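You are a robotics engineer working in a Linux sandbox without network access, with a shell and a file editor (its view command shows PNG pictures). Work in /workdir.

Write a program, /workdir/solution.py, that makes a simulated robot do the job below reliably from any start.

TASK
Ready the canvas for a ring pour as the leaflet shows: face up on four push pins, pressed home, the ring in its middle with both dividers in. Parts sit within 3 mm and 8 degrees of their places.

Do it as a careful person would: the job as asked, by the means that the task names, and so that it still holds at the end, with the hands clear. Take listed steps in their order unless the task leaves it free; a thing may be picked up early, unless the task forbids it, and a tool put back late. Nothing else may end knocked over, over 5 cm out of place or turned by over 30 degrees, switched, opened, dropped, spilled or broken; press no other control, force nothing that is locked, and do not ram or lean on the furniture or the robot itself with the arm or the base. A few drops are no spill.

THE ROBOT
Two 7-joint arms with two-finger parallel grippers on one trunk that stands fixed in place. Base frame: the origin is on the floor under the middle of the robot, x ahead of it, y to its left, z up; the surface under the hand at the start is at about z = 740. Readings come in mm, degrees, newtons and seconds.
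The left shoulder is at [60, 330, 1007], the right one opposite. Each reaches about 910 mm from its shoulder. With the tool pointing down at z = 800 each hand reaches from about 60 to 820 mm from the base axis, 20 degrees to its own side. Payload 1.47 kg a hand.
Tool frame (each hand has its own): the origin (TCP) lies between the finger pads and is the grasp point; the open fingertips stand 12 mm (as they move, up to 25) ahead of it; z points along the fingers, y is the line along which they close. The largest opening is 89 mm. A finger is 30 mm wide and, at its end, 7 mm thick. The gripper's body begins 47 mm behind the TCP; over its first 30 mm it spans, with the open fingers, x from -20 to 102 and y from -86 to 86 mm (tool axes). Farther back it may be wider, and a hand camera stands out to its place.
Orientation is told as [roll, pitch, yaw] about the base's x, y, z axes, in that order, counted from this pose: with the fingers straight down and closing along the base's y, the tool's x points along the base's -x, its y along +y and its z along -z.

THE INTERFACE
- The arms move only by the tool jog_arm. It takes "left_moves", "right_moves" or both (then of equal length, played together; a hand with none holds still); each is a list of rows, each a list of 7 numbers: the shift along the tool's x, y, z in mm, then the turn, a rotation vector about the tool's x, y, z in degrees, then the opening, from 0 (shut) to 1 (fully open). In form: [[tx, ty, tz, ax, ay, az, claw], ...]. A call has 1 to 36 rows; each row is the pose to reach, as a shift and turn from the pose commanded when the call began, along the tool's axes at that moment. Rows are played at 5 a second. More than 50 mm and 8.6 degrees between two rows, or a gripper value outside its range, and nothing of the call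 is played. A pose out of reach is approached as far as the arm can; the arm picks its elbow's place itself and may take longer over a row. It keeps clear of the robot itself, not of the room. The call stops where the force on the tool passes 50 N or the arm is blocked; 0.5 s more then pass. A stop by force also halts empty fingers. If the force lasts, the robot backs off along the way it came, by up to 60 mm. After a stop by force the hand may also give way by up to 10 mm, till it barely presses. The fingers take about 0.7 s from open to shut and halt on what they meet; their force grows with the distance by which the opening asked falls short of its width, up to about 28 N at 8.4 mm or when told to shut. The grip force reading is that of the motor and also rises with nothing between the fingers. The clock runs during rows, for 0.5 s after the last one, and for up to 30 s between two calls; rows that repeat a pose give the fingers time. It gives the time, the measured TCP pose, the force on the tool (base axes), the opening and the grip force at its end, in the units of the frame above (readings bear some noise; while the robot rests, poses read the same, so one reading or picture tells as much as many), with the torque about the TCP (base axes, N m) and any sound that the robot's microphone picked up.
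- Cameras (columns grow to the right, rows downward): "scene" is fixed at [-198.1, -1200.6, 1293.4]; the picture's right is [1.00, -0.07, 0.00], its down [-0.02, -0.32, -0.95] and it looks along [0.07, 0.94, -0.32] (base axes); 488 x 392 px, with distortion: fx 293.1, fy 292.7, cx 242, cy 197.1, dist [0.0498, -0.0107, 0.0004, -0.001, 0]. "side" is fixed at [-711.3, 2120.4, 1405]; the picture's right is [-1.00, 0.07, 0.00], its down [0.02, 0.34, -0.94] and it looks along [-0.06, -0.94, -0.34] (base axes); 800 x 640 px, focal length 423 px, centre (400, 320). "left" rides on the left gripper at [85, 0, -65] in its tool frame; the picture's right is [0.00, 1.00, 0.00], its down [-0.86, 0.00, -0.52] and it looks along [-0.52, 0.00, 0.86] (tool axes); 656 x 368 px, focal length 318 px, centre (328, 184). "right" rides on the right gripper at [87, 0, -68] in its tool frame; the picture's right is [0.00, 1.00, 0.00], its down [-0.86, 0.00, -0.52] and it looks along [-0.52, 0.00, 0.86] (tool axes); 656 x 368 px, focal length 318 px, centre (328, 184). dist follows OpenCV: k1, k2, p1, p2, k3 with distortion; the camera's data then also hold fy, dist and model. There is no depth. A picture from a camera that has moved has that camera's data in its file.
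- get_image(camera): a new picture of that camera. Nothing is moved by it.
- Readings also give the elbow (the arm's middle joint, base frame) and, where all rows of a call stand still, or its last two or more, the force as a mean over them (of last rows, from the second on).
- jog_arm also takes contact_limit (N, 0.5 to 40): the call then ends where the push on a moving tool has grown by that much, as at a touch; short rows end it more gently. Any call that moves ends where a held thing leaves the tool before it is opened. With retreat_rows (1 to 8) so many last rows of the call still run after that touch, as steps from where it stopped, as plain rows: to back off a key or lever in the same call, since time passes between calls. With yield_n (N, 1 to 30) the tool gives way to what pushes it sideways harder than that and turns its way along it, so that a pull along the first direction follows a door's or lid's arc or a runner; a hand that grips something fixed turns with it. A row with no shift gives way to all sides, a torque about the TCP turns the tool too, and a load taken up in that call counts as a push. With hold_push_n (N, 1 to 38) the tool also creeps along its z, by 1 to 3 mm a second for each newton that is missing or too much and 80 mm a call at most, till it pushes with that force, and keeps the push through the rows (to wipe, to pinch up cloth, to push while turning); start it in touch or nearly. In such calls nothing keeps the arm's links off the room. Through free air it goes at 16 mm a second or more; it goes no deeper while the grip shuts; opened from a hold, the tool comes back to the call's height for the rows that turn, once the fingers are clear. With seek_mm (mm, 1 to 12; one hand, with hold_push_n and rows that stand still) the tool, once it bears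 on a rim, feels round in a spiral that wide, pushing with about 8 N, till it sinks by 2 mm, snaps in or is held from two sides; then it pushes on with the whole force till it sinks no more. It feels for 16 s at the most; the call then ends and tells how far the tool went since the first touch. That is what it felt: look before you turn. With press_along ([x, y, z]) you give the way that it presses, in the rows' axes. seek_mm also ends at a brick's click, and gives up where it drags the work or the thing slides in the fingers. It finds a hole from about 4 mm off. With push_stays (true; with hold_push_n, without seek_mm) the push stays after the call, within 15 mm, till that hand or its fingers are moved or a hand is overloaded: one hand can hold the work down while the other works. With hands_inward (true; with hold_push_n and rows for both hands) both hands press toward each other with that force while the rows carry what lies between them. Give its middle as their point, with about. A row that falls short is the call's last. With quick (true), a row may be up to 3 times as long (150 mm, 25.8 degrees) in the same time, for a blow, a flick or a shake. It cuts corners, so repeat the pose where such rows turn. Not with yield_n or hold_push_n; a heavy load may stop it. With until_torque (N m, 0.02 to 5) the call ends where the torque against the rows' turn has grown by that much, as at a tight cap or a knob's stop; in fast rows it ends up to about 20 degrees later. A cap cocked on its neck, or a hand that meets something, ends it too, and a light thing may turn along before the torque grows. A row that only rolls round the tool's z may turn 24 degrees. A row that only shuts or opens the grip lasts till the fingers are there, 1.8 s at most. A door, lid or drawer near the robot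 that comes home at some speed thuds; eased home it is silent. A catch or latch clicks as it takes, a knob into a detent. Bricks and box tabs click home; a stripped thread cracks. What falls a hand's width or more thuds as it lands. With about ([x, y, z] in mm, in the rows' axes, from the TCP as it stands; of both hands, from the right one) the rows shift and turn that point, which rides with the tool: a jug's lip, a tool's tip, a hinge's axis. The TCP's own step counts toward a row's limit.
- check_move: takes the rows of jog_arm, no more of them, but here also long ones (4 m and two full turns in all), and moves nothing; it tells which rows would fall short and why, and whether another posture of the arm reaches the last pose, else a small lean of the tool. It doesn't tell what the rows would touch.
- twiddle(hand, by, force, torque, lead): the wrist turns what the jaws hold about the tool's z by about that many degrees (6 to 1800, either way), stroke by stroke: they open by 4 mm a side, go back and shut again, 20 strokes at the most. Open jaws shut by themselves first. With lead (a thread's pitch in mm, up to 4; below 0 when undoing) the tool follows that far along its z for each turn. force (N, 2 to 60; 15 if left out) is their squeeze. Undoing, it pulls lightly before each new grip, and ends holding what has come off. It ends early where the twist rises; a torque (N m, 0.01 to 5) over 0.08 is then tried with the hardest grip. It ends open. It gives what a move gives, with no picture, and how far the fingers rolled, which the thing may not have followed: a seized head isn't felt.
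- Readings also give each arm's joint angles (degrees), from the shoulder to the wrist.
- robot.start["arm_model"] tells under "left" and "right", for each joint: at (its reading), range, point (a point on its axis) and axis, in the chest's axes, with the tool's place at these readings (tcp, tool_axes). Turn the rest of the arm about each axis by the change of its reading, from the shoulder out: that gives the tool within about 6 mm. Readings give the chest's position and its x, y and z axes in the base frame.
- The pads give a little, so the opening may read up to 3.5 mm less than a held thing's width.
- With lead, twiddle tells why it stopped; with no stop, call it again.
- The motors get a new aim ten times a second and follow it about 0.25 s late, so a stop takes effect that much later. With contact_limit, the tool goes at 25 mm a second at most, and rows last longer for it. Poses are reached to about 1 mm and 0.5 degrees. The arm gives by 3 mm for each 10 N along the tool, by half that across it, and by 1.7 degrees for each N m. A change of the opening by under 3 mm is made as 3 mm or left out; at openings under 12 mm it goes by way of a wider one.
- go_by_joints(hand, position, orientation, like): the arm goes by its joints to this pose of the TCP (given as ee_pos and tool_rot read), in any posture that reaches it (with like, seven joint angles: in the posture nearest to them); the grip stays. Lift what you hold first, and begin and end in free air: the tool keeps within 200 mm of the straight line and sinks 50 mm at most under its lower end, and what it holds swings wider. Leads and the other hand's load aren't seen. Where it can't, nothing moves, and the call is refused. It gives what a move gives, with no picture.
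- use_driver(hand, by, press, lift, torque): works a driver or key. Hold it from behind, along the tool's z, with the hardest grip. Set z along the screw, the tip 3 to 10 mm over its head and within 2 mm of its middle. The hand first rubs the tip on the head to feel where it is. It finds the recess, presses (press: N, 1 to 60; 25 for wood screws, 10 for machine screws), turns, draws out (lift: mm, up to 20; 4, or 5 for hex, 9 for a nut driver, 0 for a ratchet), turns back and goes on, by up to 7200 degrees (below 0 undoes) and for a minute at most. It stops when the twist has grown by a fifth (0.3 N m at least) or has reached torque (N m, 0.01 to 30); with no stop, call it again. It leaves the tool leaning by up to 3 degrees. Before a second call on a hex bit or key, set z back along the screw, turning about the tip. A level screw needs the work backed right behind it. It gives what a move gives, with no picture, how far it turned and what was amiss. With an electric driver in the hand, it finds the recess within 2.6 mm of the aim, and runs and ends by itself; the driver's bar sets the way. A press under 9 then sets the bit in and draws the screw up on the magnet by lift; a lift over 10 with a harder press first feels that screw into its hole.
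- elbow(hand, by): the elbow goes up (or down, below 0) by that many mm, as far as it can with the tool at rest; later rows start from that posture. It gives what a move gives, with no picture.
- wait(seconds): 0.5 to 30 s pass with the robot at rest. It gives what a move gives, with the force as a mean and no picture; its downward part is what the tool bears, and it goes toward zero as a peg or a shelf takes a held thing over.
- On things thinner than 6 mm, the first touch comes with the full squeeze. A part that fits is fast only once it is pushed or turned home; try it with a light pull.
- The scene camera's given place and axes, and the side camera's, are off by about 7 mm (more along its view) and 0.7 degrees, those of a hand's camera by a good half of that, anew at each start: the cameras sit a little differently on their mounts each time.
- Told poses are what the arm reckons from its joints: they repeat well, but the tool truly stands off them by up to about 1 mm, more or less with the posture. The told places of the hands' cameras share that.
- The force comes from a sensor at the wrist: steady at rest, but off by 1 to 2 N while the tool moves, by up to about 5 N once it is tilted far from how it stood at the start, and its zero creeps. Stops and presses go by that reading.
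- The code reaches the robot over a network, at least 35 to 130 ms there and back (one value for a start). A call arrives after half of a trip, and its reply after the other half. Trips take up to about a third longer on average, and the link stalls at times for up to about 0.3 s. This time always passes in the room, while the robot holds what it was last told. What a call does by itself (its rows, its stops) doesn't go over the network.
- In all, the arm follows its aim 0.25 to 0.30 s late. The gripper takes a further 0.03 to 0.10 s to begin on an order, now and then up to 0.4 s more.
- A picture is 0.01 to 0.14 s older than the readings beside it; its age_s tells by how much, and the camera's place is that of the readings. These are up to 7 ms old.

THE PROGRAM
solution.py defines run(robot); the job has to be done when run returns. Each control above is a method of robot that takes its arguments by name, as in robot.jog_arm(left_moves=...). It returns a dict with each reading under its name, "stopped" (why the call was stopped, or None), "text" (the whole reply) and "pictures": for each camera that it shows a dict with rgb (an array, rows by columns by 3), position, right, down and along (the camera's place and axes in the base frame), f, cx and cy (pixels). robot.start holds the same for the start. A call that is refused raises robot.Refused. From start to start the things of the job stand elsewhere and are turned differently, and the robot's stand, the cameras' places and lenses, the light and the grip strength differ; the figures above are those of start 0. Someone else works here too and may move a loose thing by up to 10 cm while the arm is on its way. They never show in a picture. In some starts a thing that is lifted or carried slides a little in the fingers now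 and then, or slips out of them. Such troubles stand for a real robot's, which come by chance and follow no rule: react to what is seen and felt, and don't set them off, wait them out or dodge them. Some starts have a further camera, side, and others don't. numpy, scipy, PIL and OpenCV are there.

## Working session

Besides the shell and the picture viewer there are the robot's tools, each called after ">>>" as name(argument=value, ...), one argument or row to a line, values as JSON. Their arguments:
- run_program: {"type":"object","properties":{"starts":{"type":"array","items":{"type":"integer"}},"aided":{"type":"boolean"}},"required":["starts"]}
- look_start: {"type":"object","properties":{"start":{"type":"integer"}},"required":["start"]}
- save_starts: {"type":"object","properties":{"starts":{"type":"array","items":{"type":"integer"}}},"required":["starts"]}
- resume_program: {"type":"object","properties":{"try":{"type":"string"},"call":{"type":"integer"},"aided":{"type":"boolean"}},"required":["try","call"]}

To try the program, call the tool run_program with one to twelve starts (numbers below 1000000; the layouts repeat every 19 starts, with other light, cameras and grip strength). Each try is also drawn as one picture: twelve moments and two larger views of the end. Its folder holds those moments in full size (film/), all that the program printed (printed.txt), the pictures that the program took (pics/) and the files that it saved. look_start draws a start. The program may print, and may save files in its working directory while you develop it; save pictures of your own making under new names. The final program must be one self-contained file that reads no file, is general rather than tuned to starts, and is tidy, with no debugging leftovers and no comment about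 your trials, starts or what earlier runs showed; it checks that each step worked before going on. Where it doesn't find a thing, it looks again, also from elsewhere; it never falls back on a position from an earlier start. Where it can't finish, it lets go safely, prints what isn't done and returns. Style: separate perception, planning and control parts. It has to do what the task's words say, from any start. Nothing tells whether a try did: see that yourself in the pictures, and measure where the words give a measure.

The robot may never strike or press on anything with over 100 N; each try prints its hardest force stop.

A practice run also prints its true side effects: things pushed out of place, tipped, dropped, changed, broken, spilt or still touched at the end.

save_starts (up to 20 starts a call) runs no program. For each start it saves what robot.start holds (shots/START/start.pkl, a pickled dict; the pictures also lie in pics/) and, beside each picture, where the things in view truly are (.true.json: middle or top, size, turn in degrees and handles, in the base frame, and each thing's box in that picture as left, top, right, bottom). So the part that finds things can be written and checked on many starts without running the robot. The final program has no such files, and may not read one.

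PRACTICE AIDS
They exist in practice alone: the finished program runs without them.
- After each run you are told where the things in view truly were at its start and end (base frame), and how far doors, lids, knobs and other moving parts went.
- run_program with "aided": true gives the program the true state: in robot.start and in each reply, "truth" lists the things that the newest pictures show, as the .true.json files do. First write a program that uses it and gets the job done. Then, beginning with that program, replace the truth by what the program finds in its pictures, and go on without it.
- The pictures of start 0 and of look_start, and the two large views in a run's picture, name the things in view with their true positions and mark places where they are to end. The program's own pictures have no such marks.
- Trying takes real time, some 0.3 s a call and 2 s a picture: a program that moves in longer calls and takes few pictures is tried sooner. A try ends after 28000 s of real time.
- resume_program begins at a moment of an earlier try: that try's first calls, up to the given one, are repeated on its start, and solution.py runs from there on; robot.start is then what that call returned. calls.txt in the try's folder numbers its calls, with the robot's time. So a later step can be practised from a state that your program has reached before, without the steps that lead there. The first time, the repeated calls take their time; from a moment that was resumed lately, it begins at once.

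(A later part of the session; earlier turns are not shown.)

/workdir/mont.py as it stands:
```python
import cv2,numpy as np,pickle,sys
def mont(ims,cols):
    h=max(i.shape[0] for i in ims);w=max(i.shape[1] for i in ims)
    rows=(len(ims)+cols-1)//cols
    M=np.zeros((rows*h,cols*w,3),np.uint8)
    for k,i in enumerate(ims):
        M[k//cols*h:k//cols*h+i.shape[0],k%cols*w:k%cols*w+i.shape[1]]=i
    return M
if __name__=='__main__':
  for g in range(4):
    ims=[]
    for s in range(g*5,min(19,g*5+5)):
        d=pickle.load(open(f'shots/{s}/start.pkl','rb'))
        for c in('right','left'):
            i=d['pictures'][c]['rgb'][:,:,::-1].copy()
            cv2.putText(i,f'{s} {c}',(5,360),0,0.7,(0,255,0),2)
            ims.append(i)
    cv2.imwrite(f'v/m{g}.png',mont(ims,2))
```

View /workdir/v/m0.png

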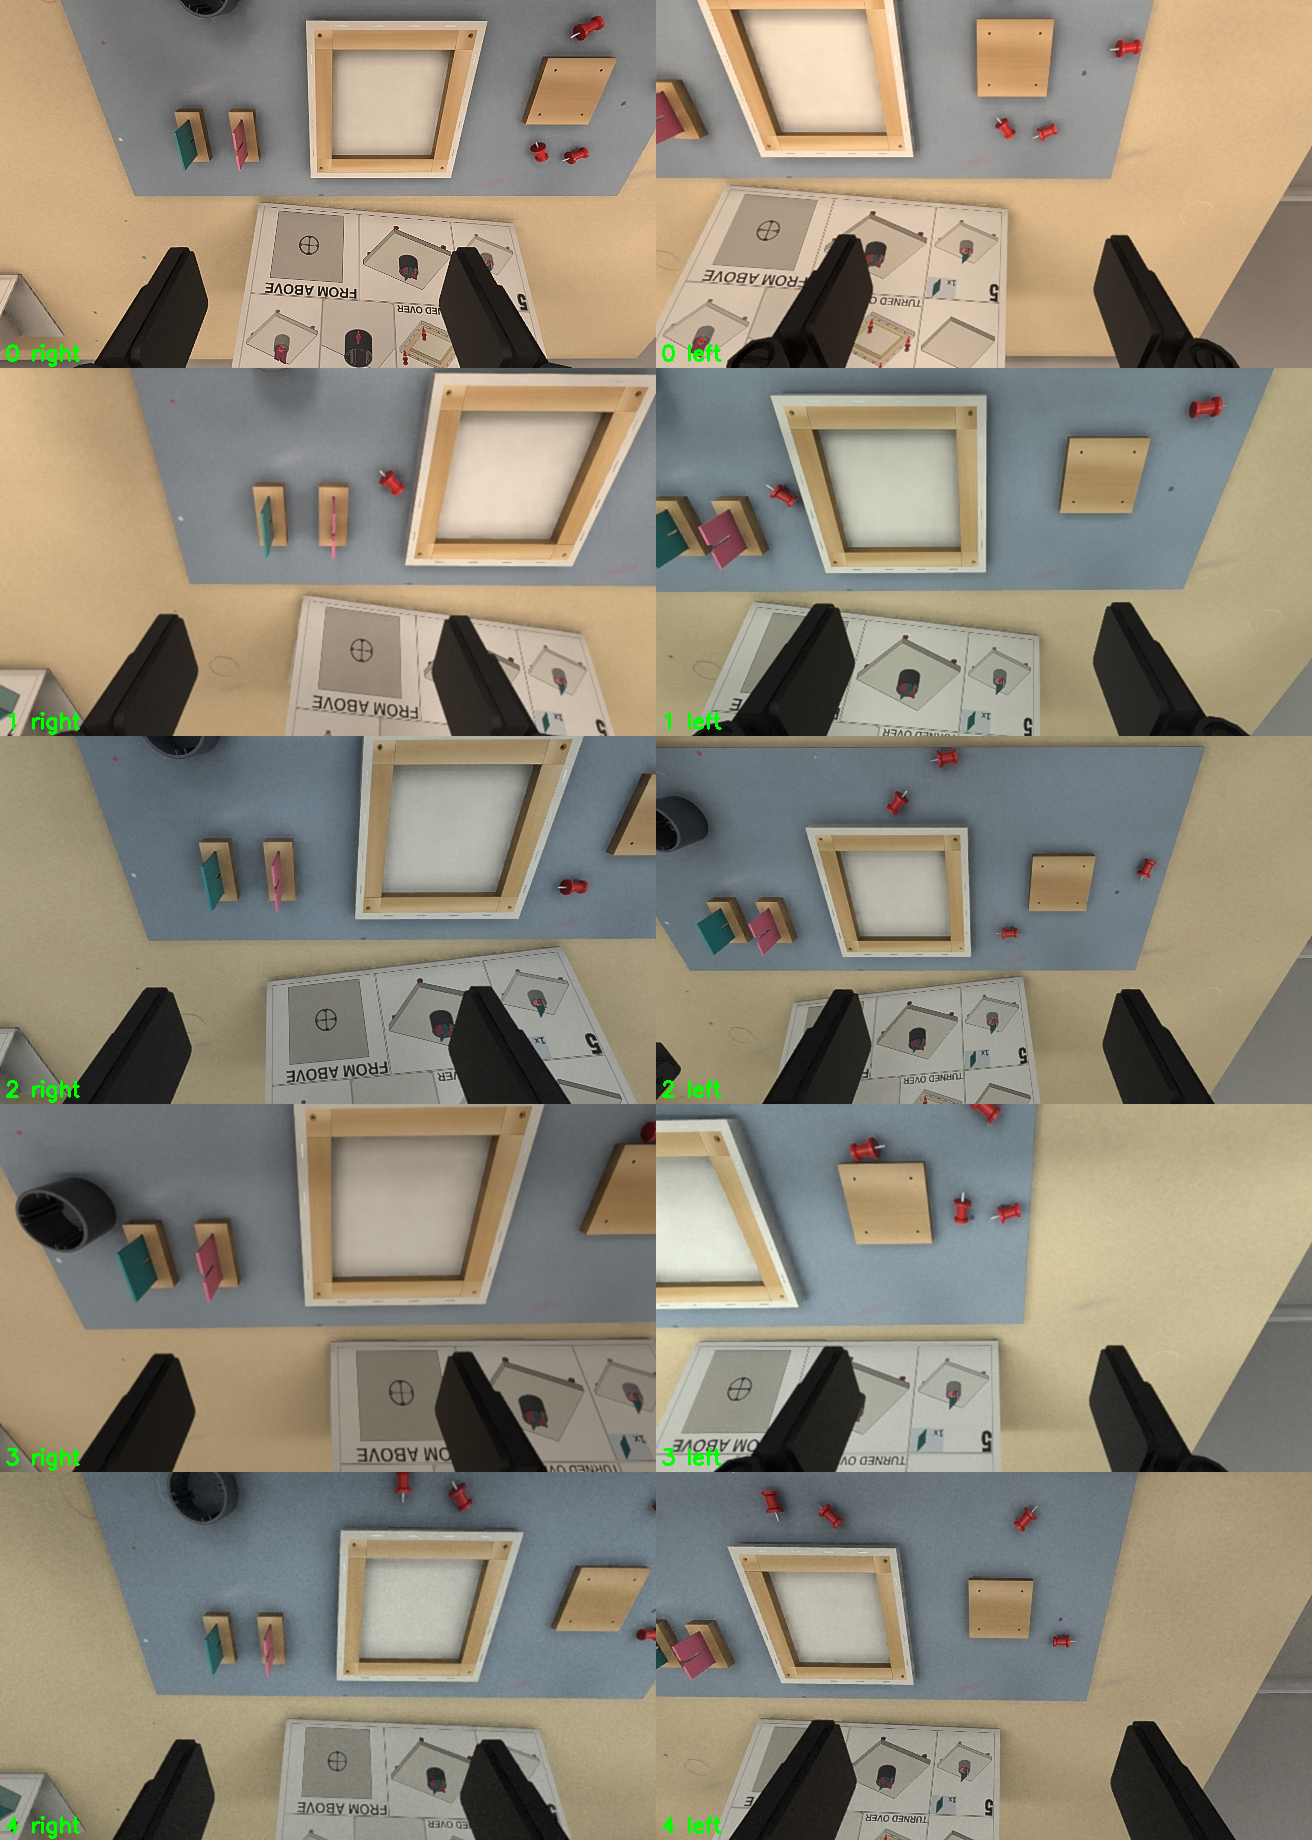

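View /workdir/v/m1.png

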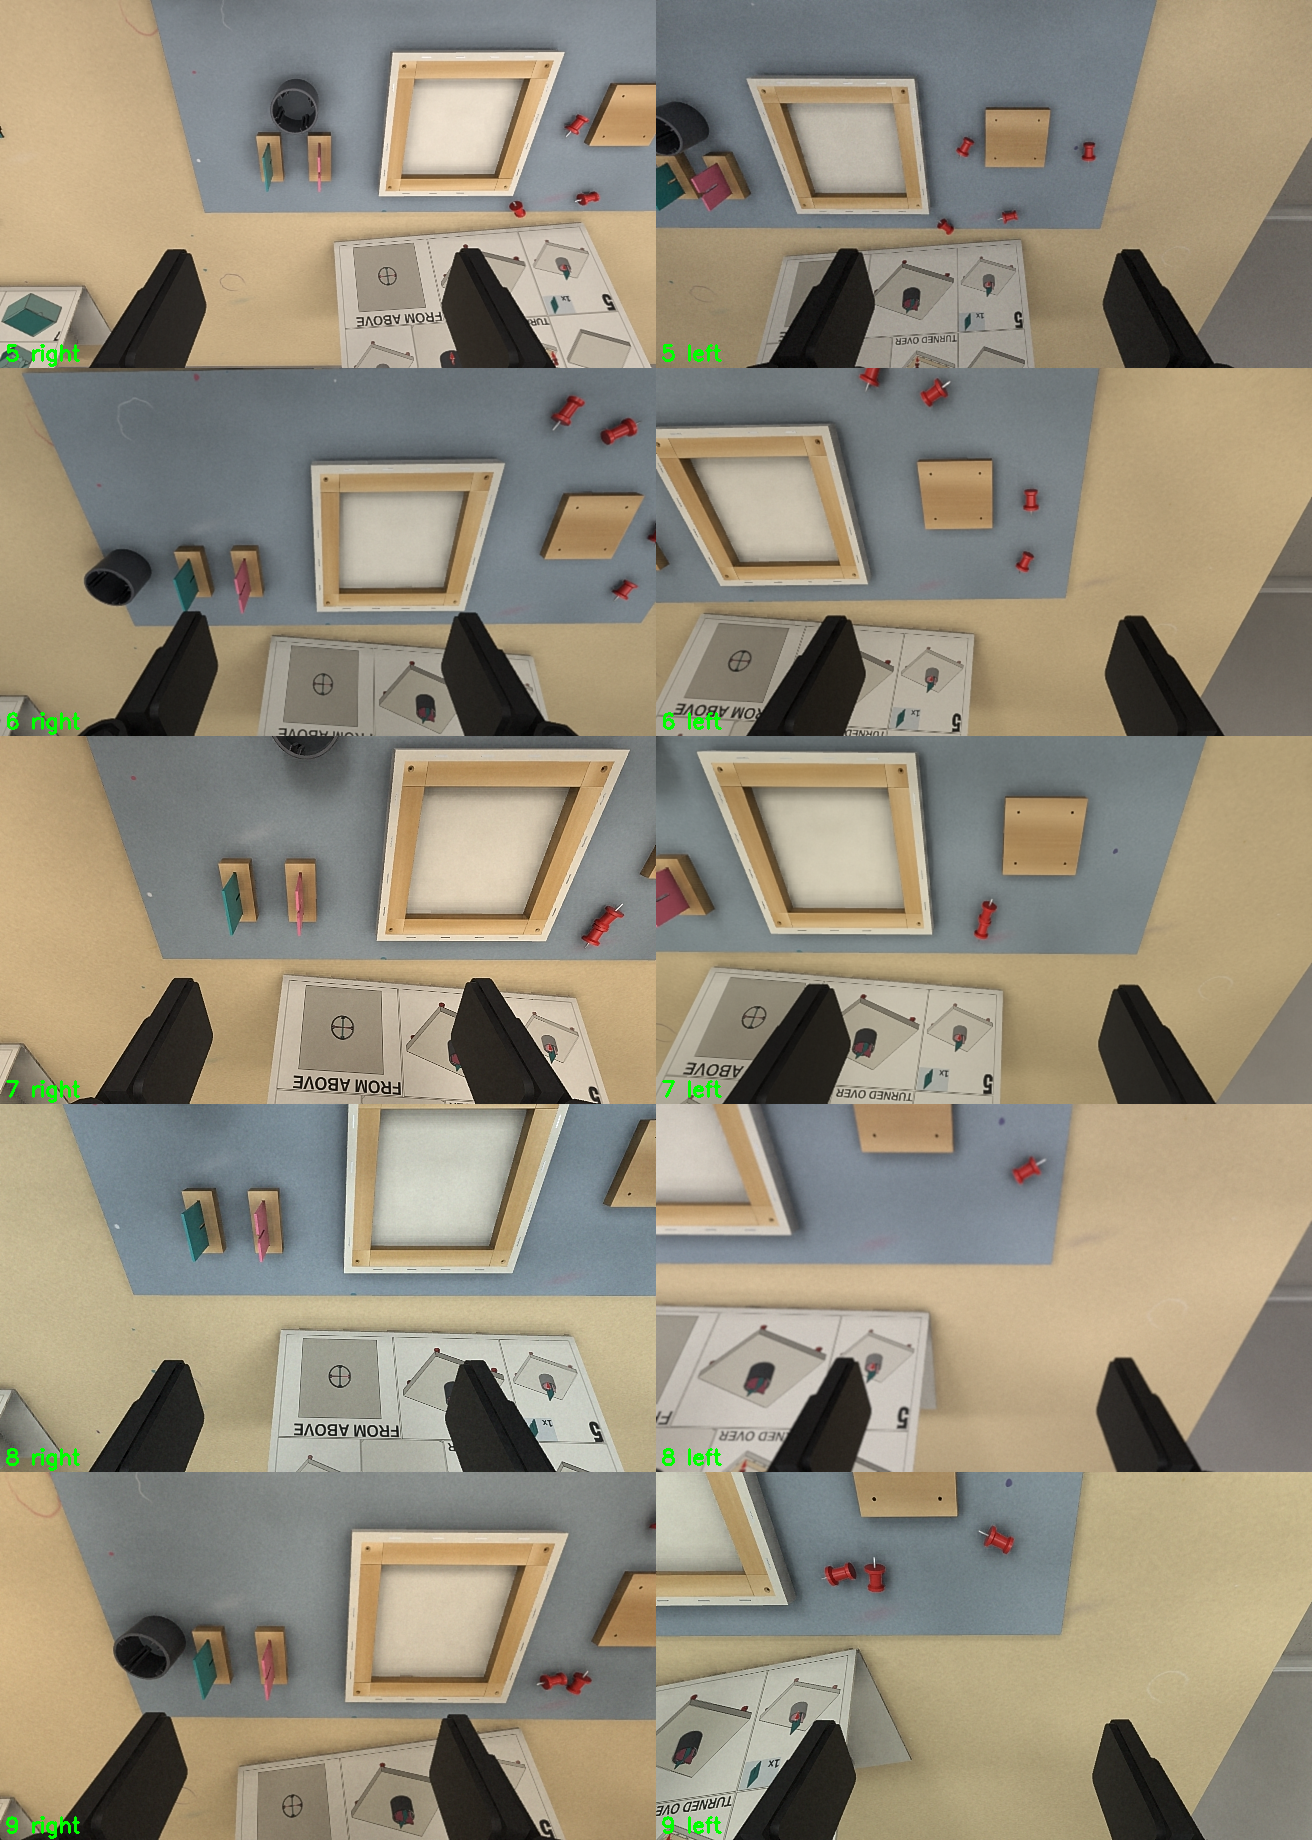

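```bash
cd /workdir; cat > lib0.py <<'E'
import numpy as np, cv2, pickle
from scipy.spatial.transform import Rotation as Rot
R0=np.diag([-1.,1.,-1.])
def rpy2R(r): return Rot.from_euler('xyz',r,degrees=True).as_matrix()@R0
def R2rpy(R): return Rot.from_matrix(R@R0).as_euler('xyz',degrees=True)
class Arm:
    def __init__(s,robot,name):
        s.r=robot;s.n=name;s.last=robot.start;s.sync();s.g=min(1,robot.start[name+'_grip_width']/89)
    def sync(s):
        s.p=np.array(s.last[s.n+'_ee_pos'],float);s.R=rpy2R(s.last[s.n+'_tool_rot'])
    def rows(s,p,R,g,step=40,ang=8):
        d=s.R.T@(np.array(p,float)-s.p);rv=Rot.from_matrix(s.R.T@R).as_rotvec(degrees=True)
        n=int(max(1,np.ceil(np.linalg.norm(d)/step),np.ceil(np.linalg.norm(rv)/ang)))
        return [list(d*k/n)+list(rv*k/n)+[g] for k in range(1,n+1)]
    def go(s,p,R=None,g=None,step=40,ang=8,hold=0,**kw):
        R=s.R if R is None else R
        if np.shape(R)==(3,):R=rpy2R(R)
        s.g=s.g if g is None else g
        rows=s.rows(p,R,s.g,step,ang);rows+=[rows[-1]]*hold
        s.last=s.r.jog_arm(**{s.n+'_moves':rows},**kw)
        if s.last['stopped']: print('STOP',s.last['stopped']); s.sync()
        else: s.p=np.array(p,float);s.R=R
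        print(s.n,'t',s.last['time_s'],'cmd',np.round(p,1),np.round(R2rpy(R),1),'at',s.last[s.n+'_ee_pos'],s.last[s.n+'_tool_rot'],'F',s.last[s.n+'_ft_force'],'w',s.last[s.n+'_grip_width'],'q',s.last[s.n+'_joint angles'])
        return s.last
    def campose(s,cam,rpy):
        R=rpy2R(rpy);return np.array(cam)-R@np.array([86,0,-66.]),R
    def pic(s):
        return s.r.get_image(camera=s.n)
E
cat > mk.sh <<'E'
#!/bin/bash
cat lib0.py $1 > solution.py
E
chmod +x mk.sh
cat > e1.py <<'E'
def run(robot):
    L=Arm(robot,'left');R=Arm(robot,'right')
    r=L.go([400,330,1080]); print(r['text']); print(r['pictures'].keys())
    for cam,rpy in [([420,0,1080],[0,-30,0]),([500,90,1040],[0,-25,0]),([500,-90,1040],[0,-25,0]),([450,90,960],[0,-25,0]),([450,-90,960],[0,-25,0])]:
        R.go(*R.campose(cam,rpy)); r=R.pic()
    print(r['text'])
    R.go([400,-300,1000],[0,0,0])
    R.go(*R.campose([450,-450,1000],[0,-20,-30])); R.pic()
    R.go([400,-300,1000],[0,0,0])
    R.go(*R.campose([230,-213,930],[0,10,0])); R.pic()
    R.go(*R.campose([280,-213,910],[0,28,0])); R.pic()
    R.go([400,-300,1000],[0,0,0])
    R.go(*R.campose([463,-110,900],[0,0,-90])); R.pic()
    R.go(*R.campose([380,-235,920],[0,0,0])); R.pic()
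    R.go(*R.campose([290,-80,880],[0,0,0])); R.pic()
    L.go(*L.campose([440,240,880],[0,0,0])); L.pic()
    L.go(*L.campose([310,345,870],[0,0,0])); L.pic()
    L.go([400,330,1080])
E
./mk.sh e1.py
```

```text
(no output)
```

>>> run_program(
  starts=[0],
  aided=true,
)

```text
start 0: the program ran to its end; ended at 42 s after 31 calls; force stops 0; side effects: none; picture: runs/002_start0/film.png
truly, at the start (base frame, mm): primed canvas middle [422.0, -10.0, 755.0], turned -90.0 degrees; pouring ring middle [287.0, -213.0, 769.0], turned 61.0 degrees; pink divider middle [463.0, -200.0, 776.0], turned 0.0 degrees; teal divider middle [463.0, -270.0, 776.0], turned 0.0 degrees; push pin middle [330.0, 211.0, 755.0], turned -171.0 degrees; push pin middle [494.0, 264.0, 755.0], turned 45.0 degrees; push pin middle [484.0, 211.0, 755.0], turned -32.0 degrees; push pin middle [390.0, 345.0, 755.0], turned 27.0 degrees; canvas work board middle [400.0, -10.0, 751.0], turned -90.0 degrees; leaflet middle [697.0, 4.0, 873.0], turned -96.0 degrees
truly, at the end (base frame, mm): primed canvas middle [422.0, -10.0, 755.0], turned -90.0 degrees; pouring ring middle [287.0, -213.0, 769.0], turned 61.0 degrees; pink divider middle [463.0, -200.0, 776.0], turned 0.0 degrees; teal divider middle [463.0, -270.0, 776.0], turned 0.0 degrees; push pin middle [330.0, 211.0, 755.0], turned -171.0 degrees; push pin middle [494.0, 264.0, 755.0], turned 45.0 degrees; push pin middle [484.0, 211.0, 755.0], turned -32.0 degrees; push pin middle [390.0, 345.0, 755.0], turned 27.0 degrees; canvas work board middle [400.0, -10.0, 751.0], turned -90.0 degrees; leaflet middle [697.0, 4.0, 873.0], turned -96.0 degrees; white poured tile middle [590.0, -180.0, 443.0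], turned -4.0 degrees
truly, parts that move: teal mailer left inner wall turns from 90 (shut) to 0 (open) degrees: 0 at the start, 0 to 0 on the way, 0 at the end; teal mailer left wall top turns from 90 (shut) to 0 (open) degrees: 0 at the start, 0 to 0 on the way, 0 at the end; teal mailer left outer wall turns from 90 (shut) to 0 (open) degrees: -0 at the start, -0 to -0 on the way, -0 at the end; teal mailer left front ear turns from 90 (shut) to 0 (open) degrees: -0 at the start, -0 to -0 on the way, -0 at the end; teal mailer left back ear turns from 90 (shut) to 0 (open) degrees: 0 at the start, 0 to 0 on the way, 0 at the end; teal mailer left lid wing turns from 90 (shut) to 0 (open) degrees: 0 at the start, 0 to 0 on the way, 0 at the end; teal mailer lid turns from 90 (shut) to 0 (open) degrees: -0 at the start, -0 to -0 on the way, -0 at the end; teal mailer back wall turns from 90 (shut) to 0 (open) degrees: -0 at the start, -0 to -0 on the way, -0 at the end
.8  -90.  1016.5] [  0. -25.   0.] at [605.1, -89.0, 1016.9] [0.2, -25.0, 0.1] F [-0.6, -0.1, -0.4] w 88.9 q [30.4, 7.3, -3.8, 108.1, -15.2, 43.0, -144.3]
right t 9.6 cmd [555.8  90.  936.5] [  0. -25.   0.] at [556.9, 89.3, 936.6] [0.1, -25.0, 0.0] F [-0.2, -0.1, 0.3] w 88.9 q [46.4, 24.4, -2.3, 96.3, -24.0, 43.5, -120.3]
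right t 12.2 cmd [555.8 -90.  936.5] [  0. -25.   0.] at [555.5, -88.3, 936.8] [0.1, -25.0, 0.1] F [-0.1, -0.1, 0.0] w 88.9 q [33.6, 4.7, -5.3, 124.5, -22.3, 30.4, -134.3]
taken
right t 14.5 cmd [ 400 -300 1000] [0. 0. 0.] at [399.5, -298.9, 999.5] [0.3, -0.3, 0.2] F [0.0, -0.7, -0.1] w 88.9 q [28.2, -28.5, -19.6, 136.8, -9.5, 70.1, -166.2]
right t 16.6 cmd [ 539.5 -501.7  967.4] [  0. -20. -30.] at [539.6, -501.3, 967.5] [0.0, -20.0, -30.2] F [-0.1, 0.1, -0.5] w 88.9 q [16.7, -5.7, -34.7, 128.9, -12.1, 36.8, -159.7]
right t 19.6 cmd [ 400 -300 1000] [0. 0. 0.] at [400.4, -300.2, 1000.0] [0.0, 0.1, 0.0] F [-0.1, -0.2, 0.0] w 88.9 q [28.3, -28.0, -19.7, 136.3, -9.6, 70.6, -166.0]
right t 21.3 cmd [ 303.2 -213.   850.1] [ 0. 10.  0.] at [303.0, -212.5, 849.6] [-0.1, 9.9, -0.1] F [-0.9, 0.0, 0.1] w 88.9 q [35.9, -22.2, -13.3, 157.9, -1.3, 52.9, -155.1]
right t 22.7 cmd [ 324.9 -213.   811.4] [ 0. 28.  0.] at [326.2, -212.5, 811.1] [0.0, 27.8, 0.0] F [0.2, 0.7, -0.1] w 88.9 q [37.1, 3.3, -19.2, 141.1, 10.4, 62.9, -169.3]
right t 24.9 cmd [ 400 -300 1000] [0. 0. 0.] at [399.8, -299.9, 1000.1] [0.3, 0.0, -0.1] F [0.0, 0.2, -0.2] w 88.9 q [28.9, -28.4, -20.3, 136.5, -9.7, 70.6, -165.8]
right t 28.2 cmd [ 463. -196.  834.] [  0.   0. -90.] at [463.6, -195.5, 833.8] [0.0, 0.1, -89.9] F [0.0, 0.0, -0.3] w 88.9 q [25.5, 3.9, -7.1, 136.7, 0.9, 39.5, -72.4]
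right t 31.4 cmd [ 466. -235.  854.] [0. 0. 0.] at [466.9, -234.8, 854.6] [0.0, 0.1, 0.1] F [0.1, 0.0, -0.2] w 88.9 q [20.0, 0.0, -6.8, 137.2, 0.1, 42.9, -167.0]
right t 33.3 cmd [376. -80. 814.] [0. 0. 0.] at [376.0, -79.4, 813.8] [-0.1, 0.1, 0.0] F [0.2, 0.5, 0.0] w 88.9 q [32.0, 3.0, 6.3, 142.0, -0.7, 35.2, -141.0]
left t 35.8 cmd [526. 240. 814.] [0. 0. 0.] at [526.3, 240.1, 814.7] [0.1, 0.1, 0.0] F [-0.1, -0.1, 0.1] w 88.9 q [31.8, 15.2, -21.1, 126.5, 8.3, 39.7, -175.0]
left t 39.5 cmd [396. 345. 804.] [0. 0. 0.] at [396.0, 344.7, 803.7] [0.0, -0.1, 0.0] F [0.0, 0.0, -0.1] w 88.9 q [-102.8, 45.0, 96.0, 150.9, -59.8, 54.4, -139.3]
left t 41.8 cmd [ 400  330 1080] [0. 0. 0.] at [399.9, 329.6, 1080.0] [0.0, -0.2, 0.0] F [-0.2, 0.1, 0.5] w 88.9 q [-108.5, 47.9, 134.4, 121.7, -32.2, 95.0, -146.1]
```

```bash
cd /workdir; ls runs/002_start0 runs/002_start0/pics; head -c 3000 runs/002_start0/printed.txt; cat runs/002_start0/calls.txt | head -20
```

```text
runs/002_start0:
calls.txt
film
film.png
pics
printed.txt
solution.py

runs/002_start0/pics:
000_left.json
000_left.png
000_right.json
000_right.png
000_scene.json
000_scene.png
000_side.json
000_side.png
003_right.json
003_right.png
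005_right.json
005_right.png
008_right.json
008_right.png
010_right.json
010_right.png
013_right.json
013_right.png
016_right.json
016_right.png
020_right.json
020_right.png
022_right.json
022_right.png
026_right.json
026_right.png
029_right.json
029_right.png
031_right.json
031_right.png
033_left.json
033_left.png
036_left.json
036_left.png
left t 1.5 cmd [ 400  330 1080] [0. 0. 0.] at [399.7, 329.8, 1080.2] [-0.1, 0.0, 0.0] F [-0.4, 0.0, -0.3] w 88.9 q [49.6, -35.6, -35.5, 123.1, -19.7, 87.2, -159.6]
time_s: 1.5
left_ee_pos: [399.7, 329.8, 1080.2]
left_tool_rot: [-0.1, 0.0, 0.0]
left_ft_force: [-0.4, 0.0, -0.3]
left_wrist_torque: [-0.01, -0.05, 0.0]
left_grip_width: 88.9
left_grasp_force: 0.0
left_joint angles: [49.6, -35.6, -35.5, 123.1, -19.7, 87.2, -159.6]
left_elbow: [-4.9, 453.0, 1269.8]
right_ee_pos: [381.7, -90.1, 1090.8]
right_tool_rot: [0.0, 0.0, -0.1]
right_ft_force: [-0.2, -0.1, 0.1]
right_wrist_torque: [0.01, -0.03, 0.01]
right_grip_width: 88.9
right_grasp_force: 0.0
right_joint angles: [46.3, -15.0, -8.1, 112.0, -2.2, 82.9, -141.2]
right_elbow: [48.0, -354.0, 1303.0]
left joints allow a turn about the tool's z of: [70.0, -360.0]
chest position: [0.0, -0.1, 1007.0]
chest axes: [[1.0, 0.0001, 0.0], [-0.0001, 1.0, 0.0001], [0.0, -0.0001, 1.0]]
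dict_keys([])
right t 3.2 cmd [ 527.5    0.  1065.8] [  0. -30.   0.] at [527.4, 0.6, 1066.4] [-0.2, -29.6, 0.3] F [-0.5, 0.3, 0.0] w 88.9 q [44.9, 1.3, -3.6, 108.0, -25.0, 50.5, -126.3]
right t 4.8 cmd [ 605.8   90.  1016.5] [  0. -25.   0.] at [605.5, 90.8, 1016.9] [-0.1, -25.1, 0.1] F [-0.2, -0.3, 0.0] w 88.9 q [43.6, 28.7, -1.8, 77.1, -19.0, 56.6, -129.8]
right t 6.8 cmd [ 605.8  -90.  1016.5] [  0. -25.   0.] at [605.1, -89.0, 1016.9] [0.2, -25.0, 0.1] F [-0.6, -0.1, -0.4] w 88.9 q [30.4, 7.3, -3.8, 108.1, -15.2, 43.0, -144.3]
right t 9.6 cmd [555.8  90.  936.5] [  0. -25.   0.] at [556.9, 89.3, 936.6] [0.1, -25.0, 0.0] F [-0.2, -0.1, 0.3] w 88.9 q [46.4, 24.4, -2.3, 96.3, -24.0, 43.5, -120.3]
right t 12.2 cmd [555.8 -90.  936.5] [  0. -25.   0.] at [555.5, -88.3, 936.8] [0.1, -25.0, 0.1] F [-0.1, -0.1, 0.0] w 88.9 q [33.6, 4.7, -5.3, 124.5, -22.3, 30.4, -134.3]
taken
right t 14.5 cmd [ 400 -300 1000] [0. 0. 0.] at [399.5, -298.9, 999.5] [0.3, -0.3, 0.2] F [0.0, -0.7, -0.1] w 88.9 q [28.2, -28.5, -19.6, 136.8, -9.5, 70.1, -166.2]
right t 16.6 cmd [ 539.5 -501.7  967.4] [  0. -20. -30.] at [539.6, -501.3, 967.5] [0.0, -20.0, -30.2] F [-0.1, 0.1, -0.5] w 88.9 q [16.7, -5.7, -34.7, 128.9, -12.1, 36.8, -159.7]
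right t 19.6 cmd [ 400 -300 1000] [0. 0. 0.] at [400.4, -300.2, 1000.0] [0.0, 0.1, 0.0] F [-0.1, -0.2, 0.0] w 88.9 q [28.3, -28.0, -19.7, 136.3, -9.6, 70.6, -166.0]
right t 21.3 cmd [ 303.2 -213.   850.1] [ 0. 10.  0.] at [303.0, -212.5, 849.6] [-0.1, 9.9, -0.1] F [-0.9, 0.0, 0.1] w 88.9 q [35.9, -22.2, -13.3, 157.9, -1.3, 52.9, -155.1]
right t 22.7 cmd [ 324.9 -213.   811.4] [ 0. 28.  0.] at [326.2, -212.5, 811.1] [0.0, 27.8, 0.0] F [0.2, 0.7, -0.1] w 88.9 q [37.1, 3.3, -19.2, 141.1, 10.4, 62.9, -169.3]
right t 24.9 cmd [ 400 -300 1000] [0. 0. 0.] at [399.8, -299.9, 1000.1] [0.3, 0.0, -0.1] F [0.0, 0.2, -0.2] w 88.9 q [28.9, -28.4, -20.3, 136.5, -9.7, 70.6, -165.8]
right t 28.2 cmd [ 463. -196.  834.] [  0.   0. -90.] at [463.6, -195.5, 833.8] [0.0, 0.1, -89.9] F [0.0, 0.0, -0.3] w 88.9 q [25.5, 3.9, -7.1, 136.7, 0.9, 39.5, 1 1.5 s jog_arm
2 3.2 s jog_arm
3 3.3 s get_image
4 4.8 s jog_arm
5 5.1 s get_image
6 6.8 s jog_arm
7 7.0 s get_image
8 9.6 s jog_arm
9 9.8 s get_image
10 12.2 s jog_arm
11 12.4 s get_image
12 14.5 s jog_arm
13 16.6 s jog_arm
14 16.7 s get_image
15 19.6 s jog_arm
16 21.3 s jog_arm
17 21.4 s get_image
18 22.7 s jog_arm
19 23.0 s get_image
20 24.9 s jog_arm
```

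```bash
cd /workdir; cat > mp.py <<'E'
import sys,cv2,glob
from mont import mont
# usage: mp.py out cols scale rot files...
out,cols,sc,rot=sys.argv[1],int(sys.argv[2]),float(sys.argv[3]),int(sys.argv[4])
ims=[]
for f in sys.argv[5:]:
    i=cv2.imread(f)
    if rot:i=i[::-1,::-1]
    i=cv2.resize(i,None,fx=sc,fy=sc,interpolation=cv2.INTER_CUBIC)
    cv2.putText(i,f.split('/')[-1],(5,18),0,0.6,(0,255,0),1)
    ims.append(i)
cv2.imwrite(out,mont(ims,cols))
E
P=runs/002_start0/pics; python3 mp.py v/a.png 1 2 1 $P/003_right.png $P/005_right.png;  python3 mp.py v/b.png 2 1.2 1 $P/008_right.png $P/010_right.png $P/013_right.png $P/016_right.png; python3 mp.py v/c.png 2 1.2 0 $P/020_right.png $P/022_right.png $P/026_right.png $P/029_right.png $P/031_right.png $P/033_left.png $P/036_left.png
```

```text
(no output)
```

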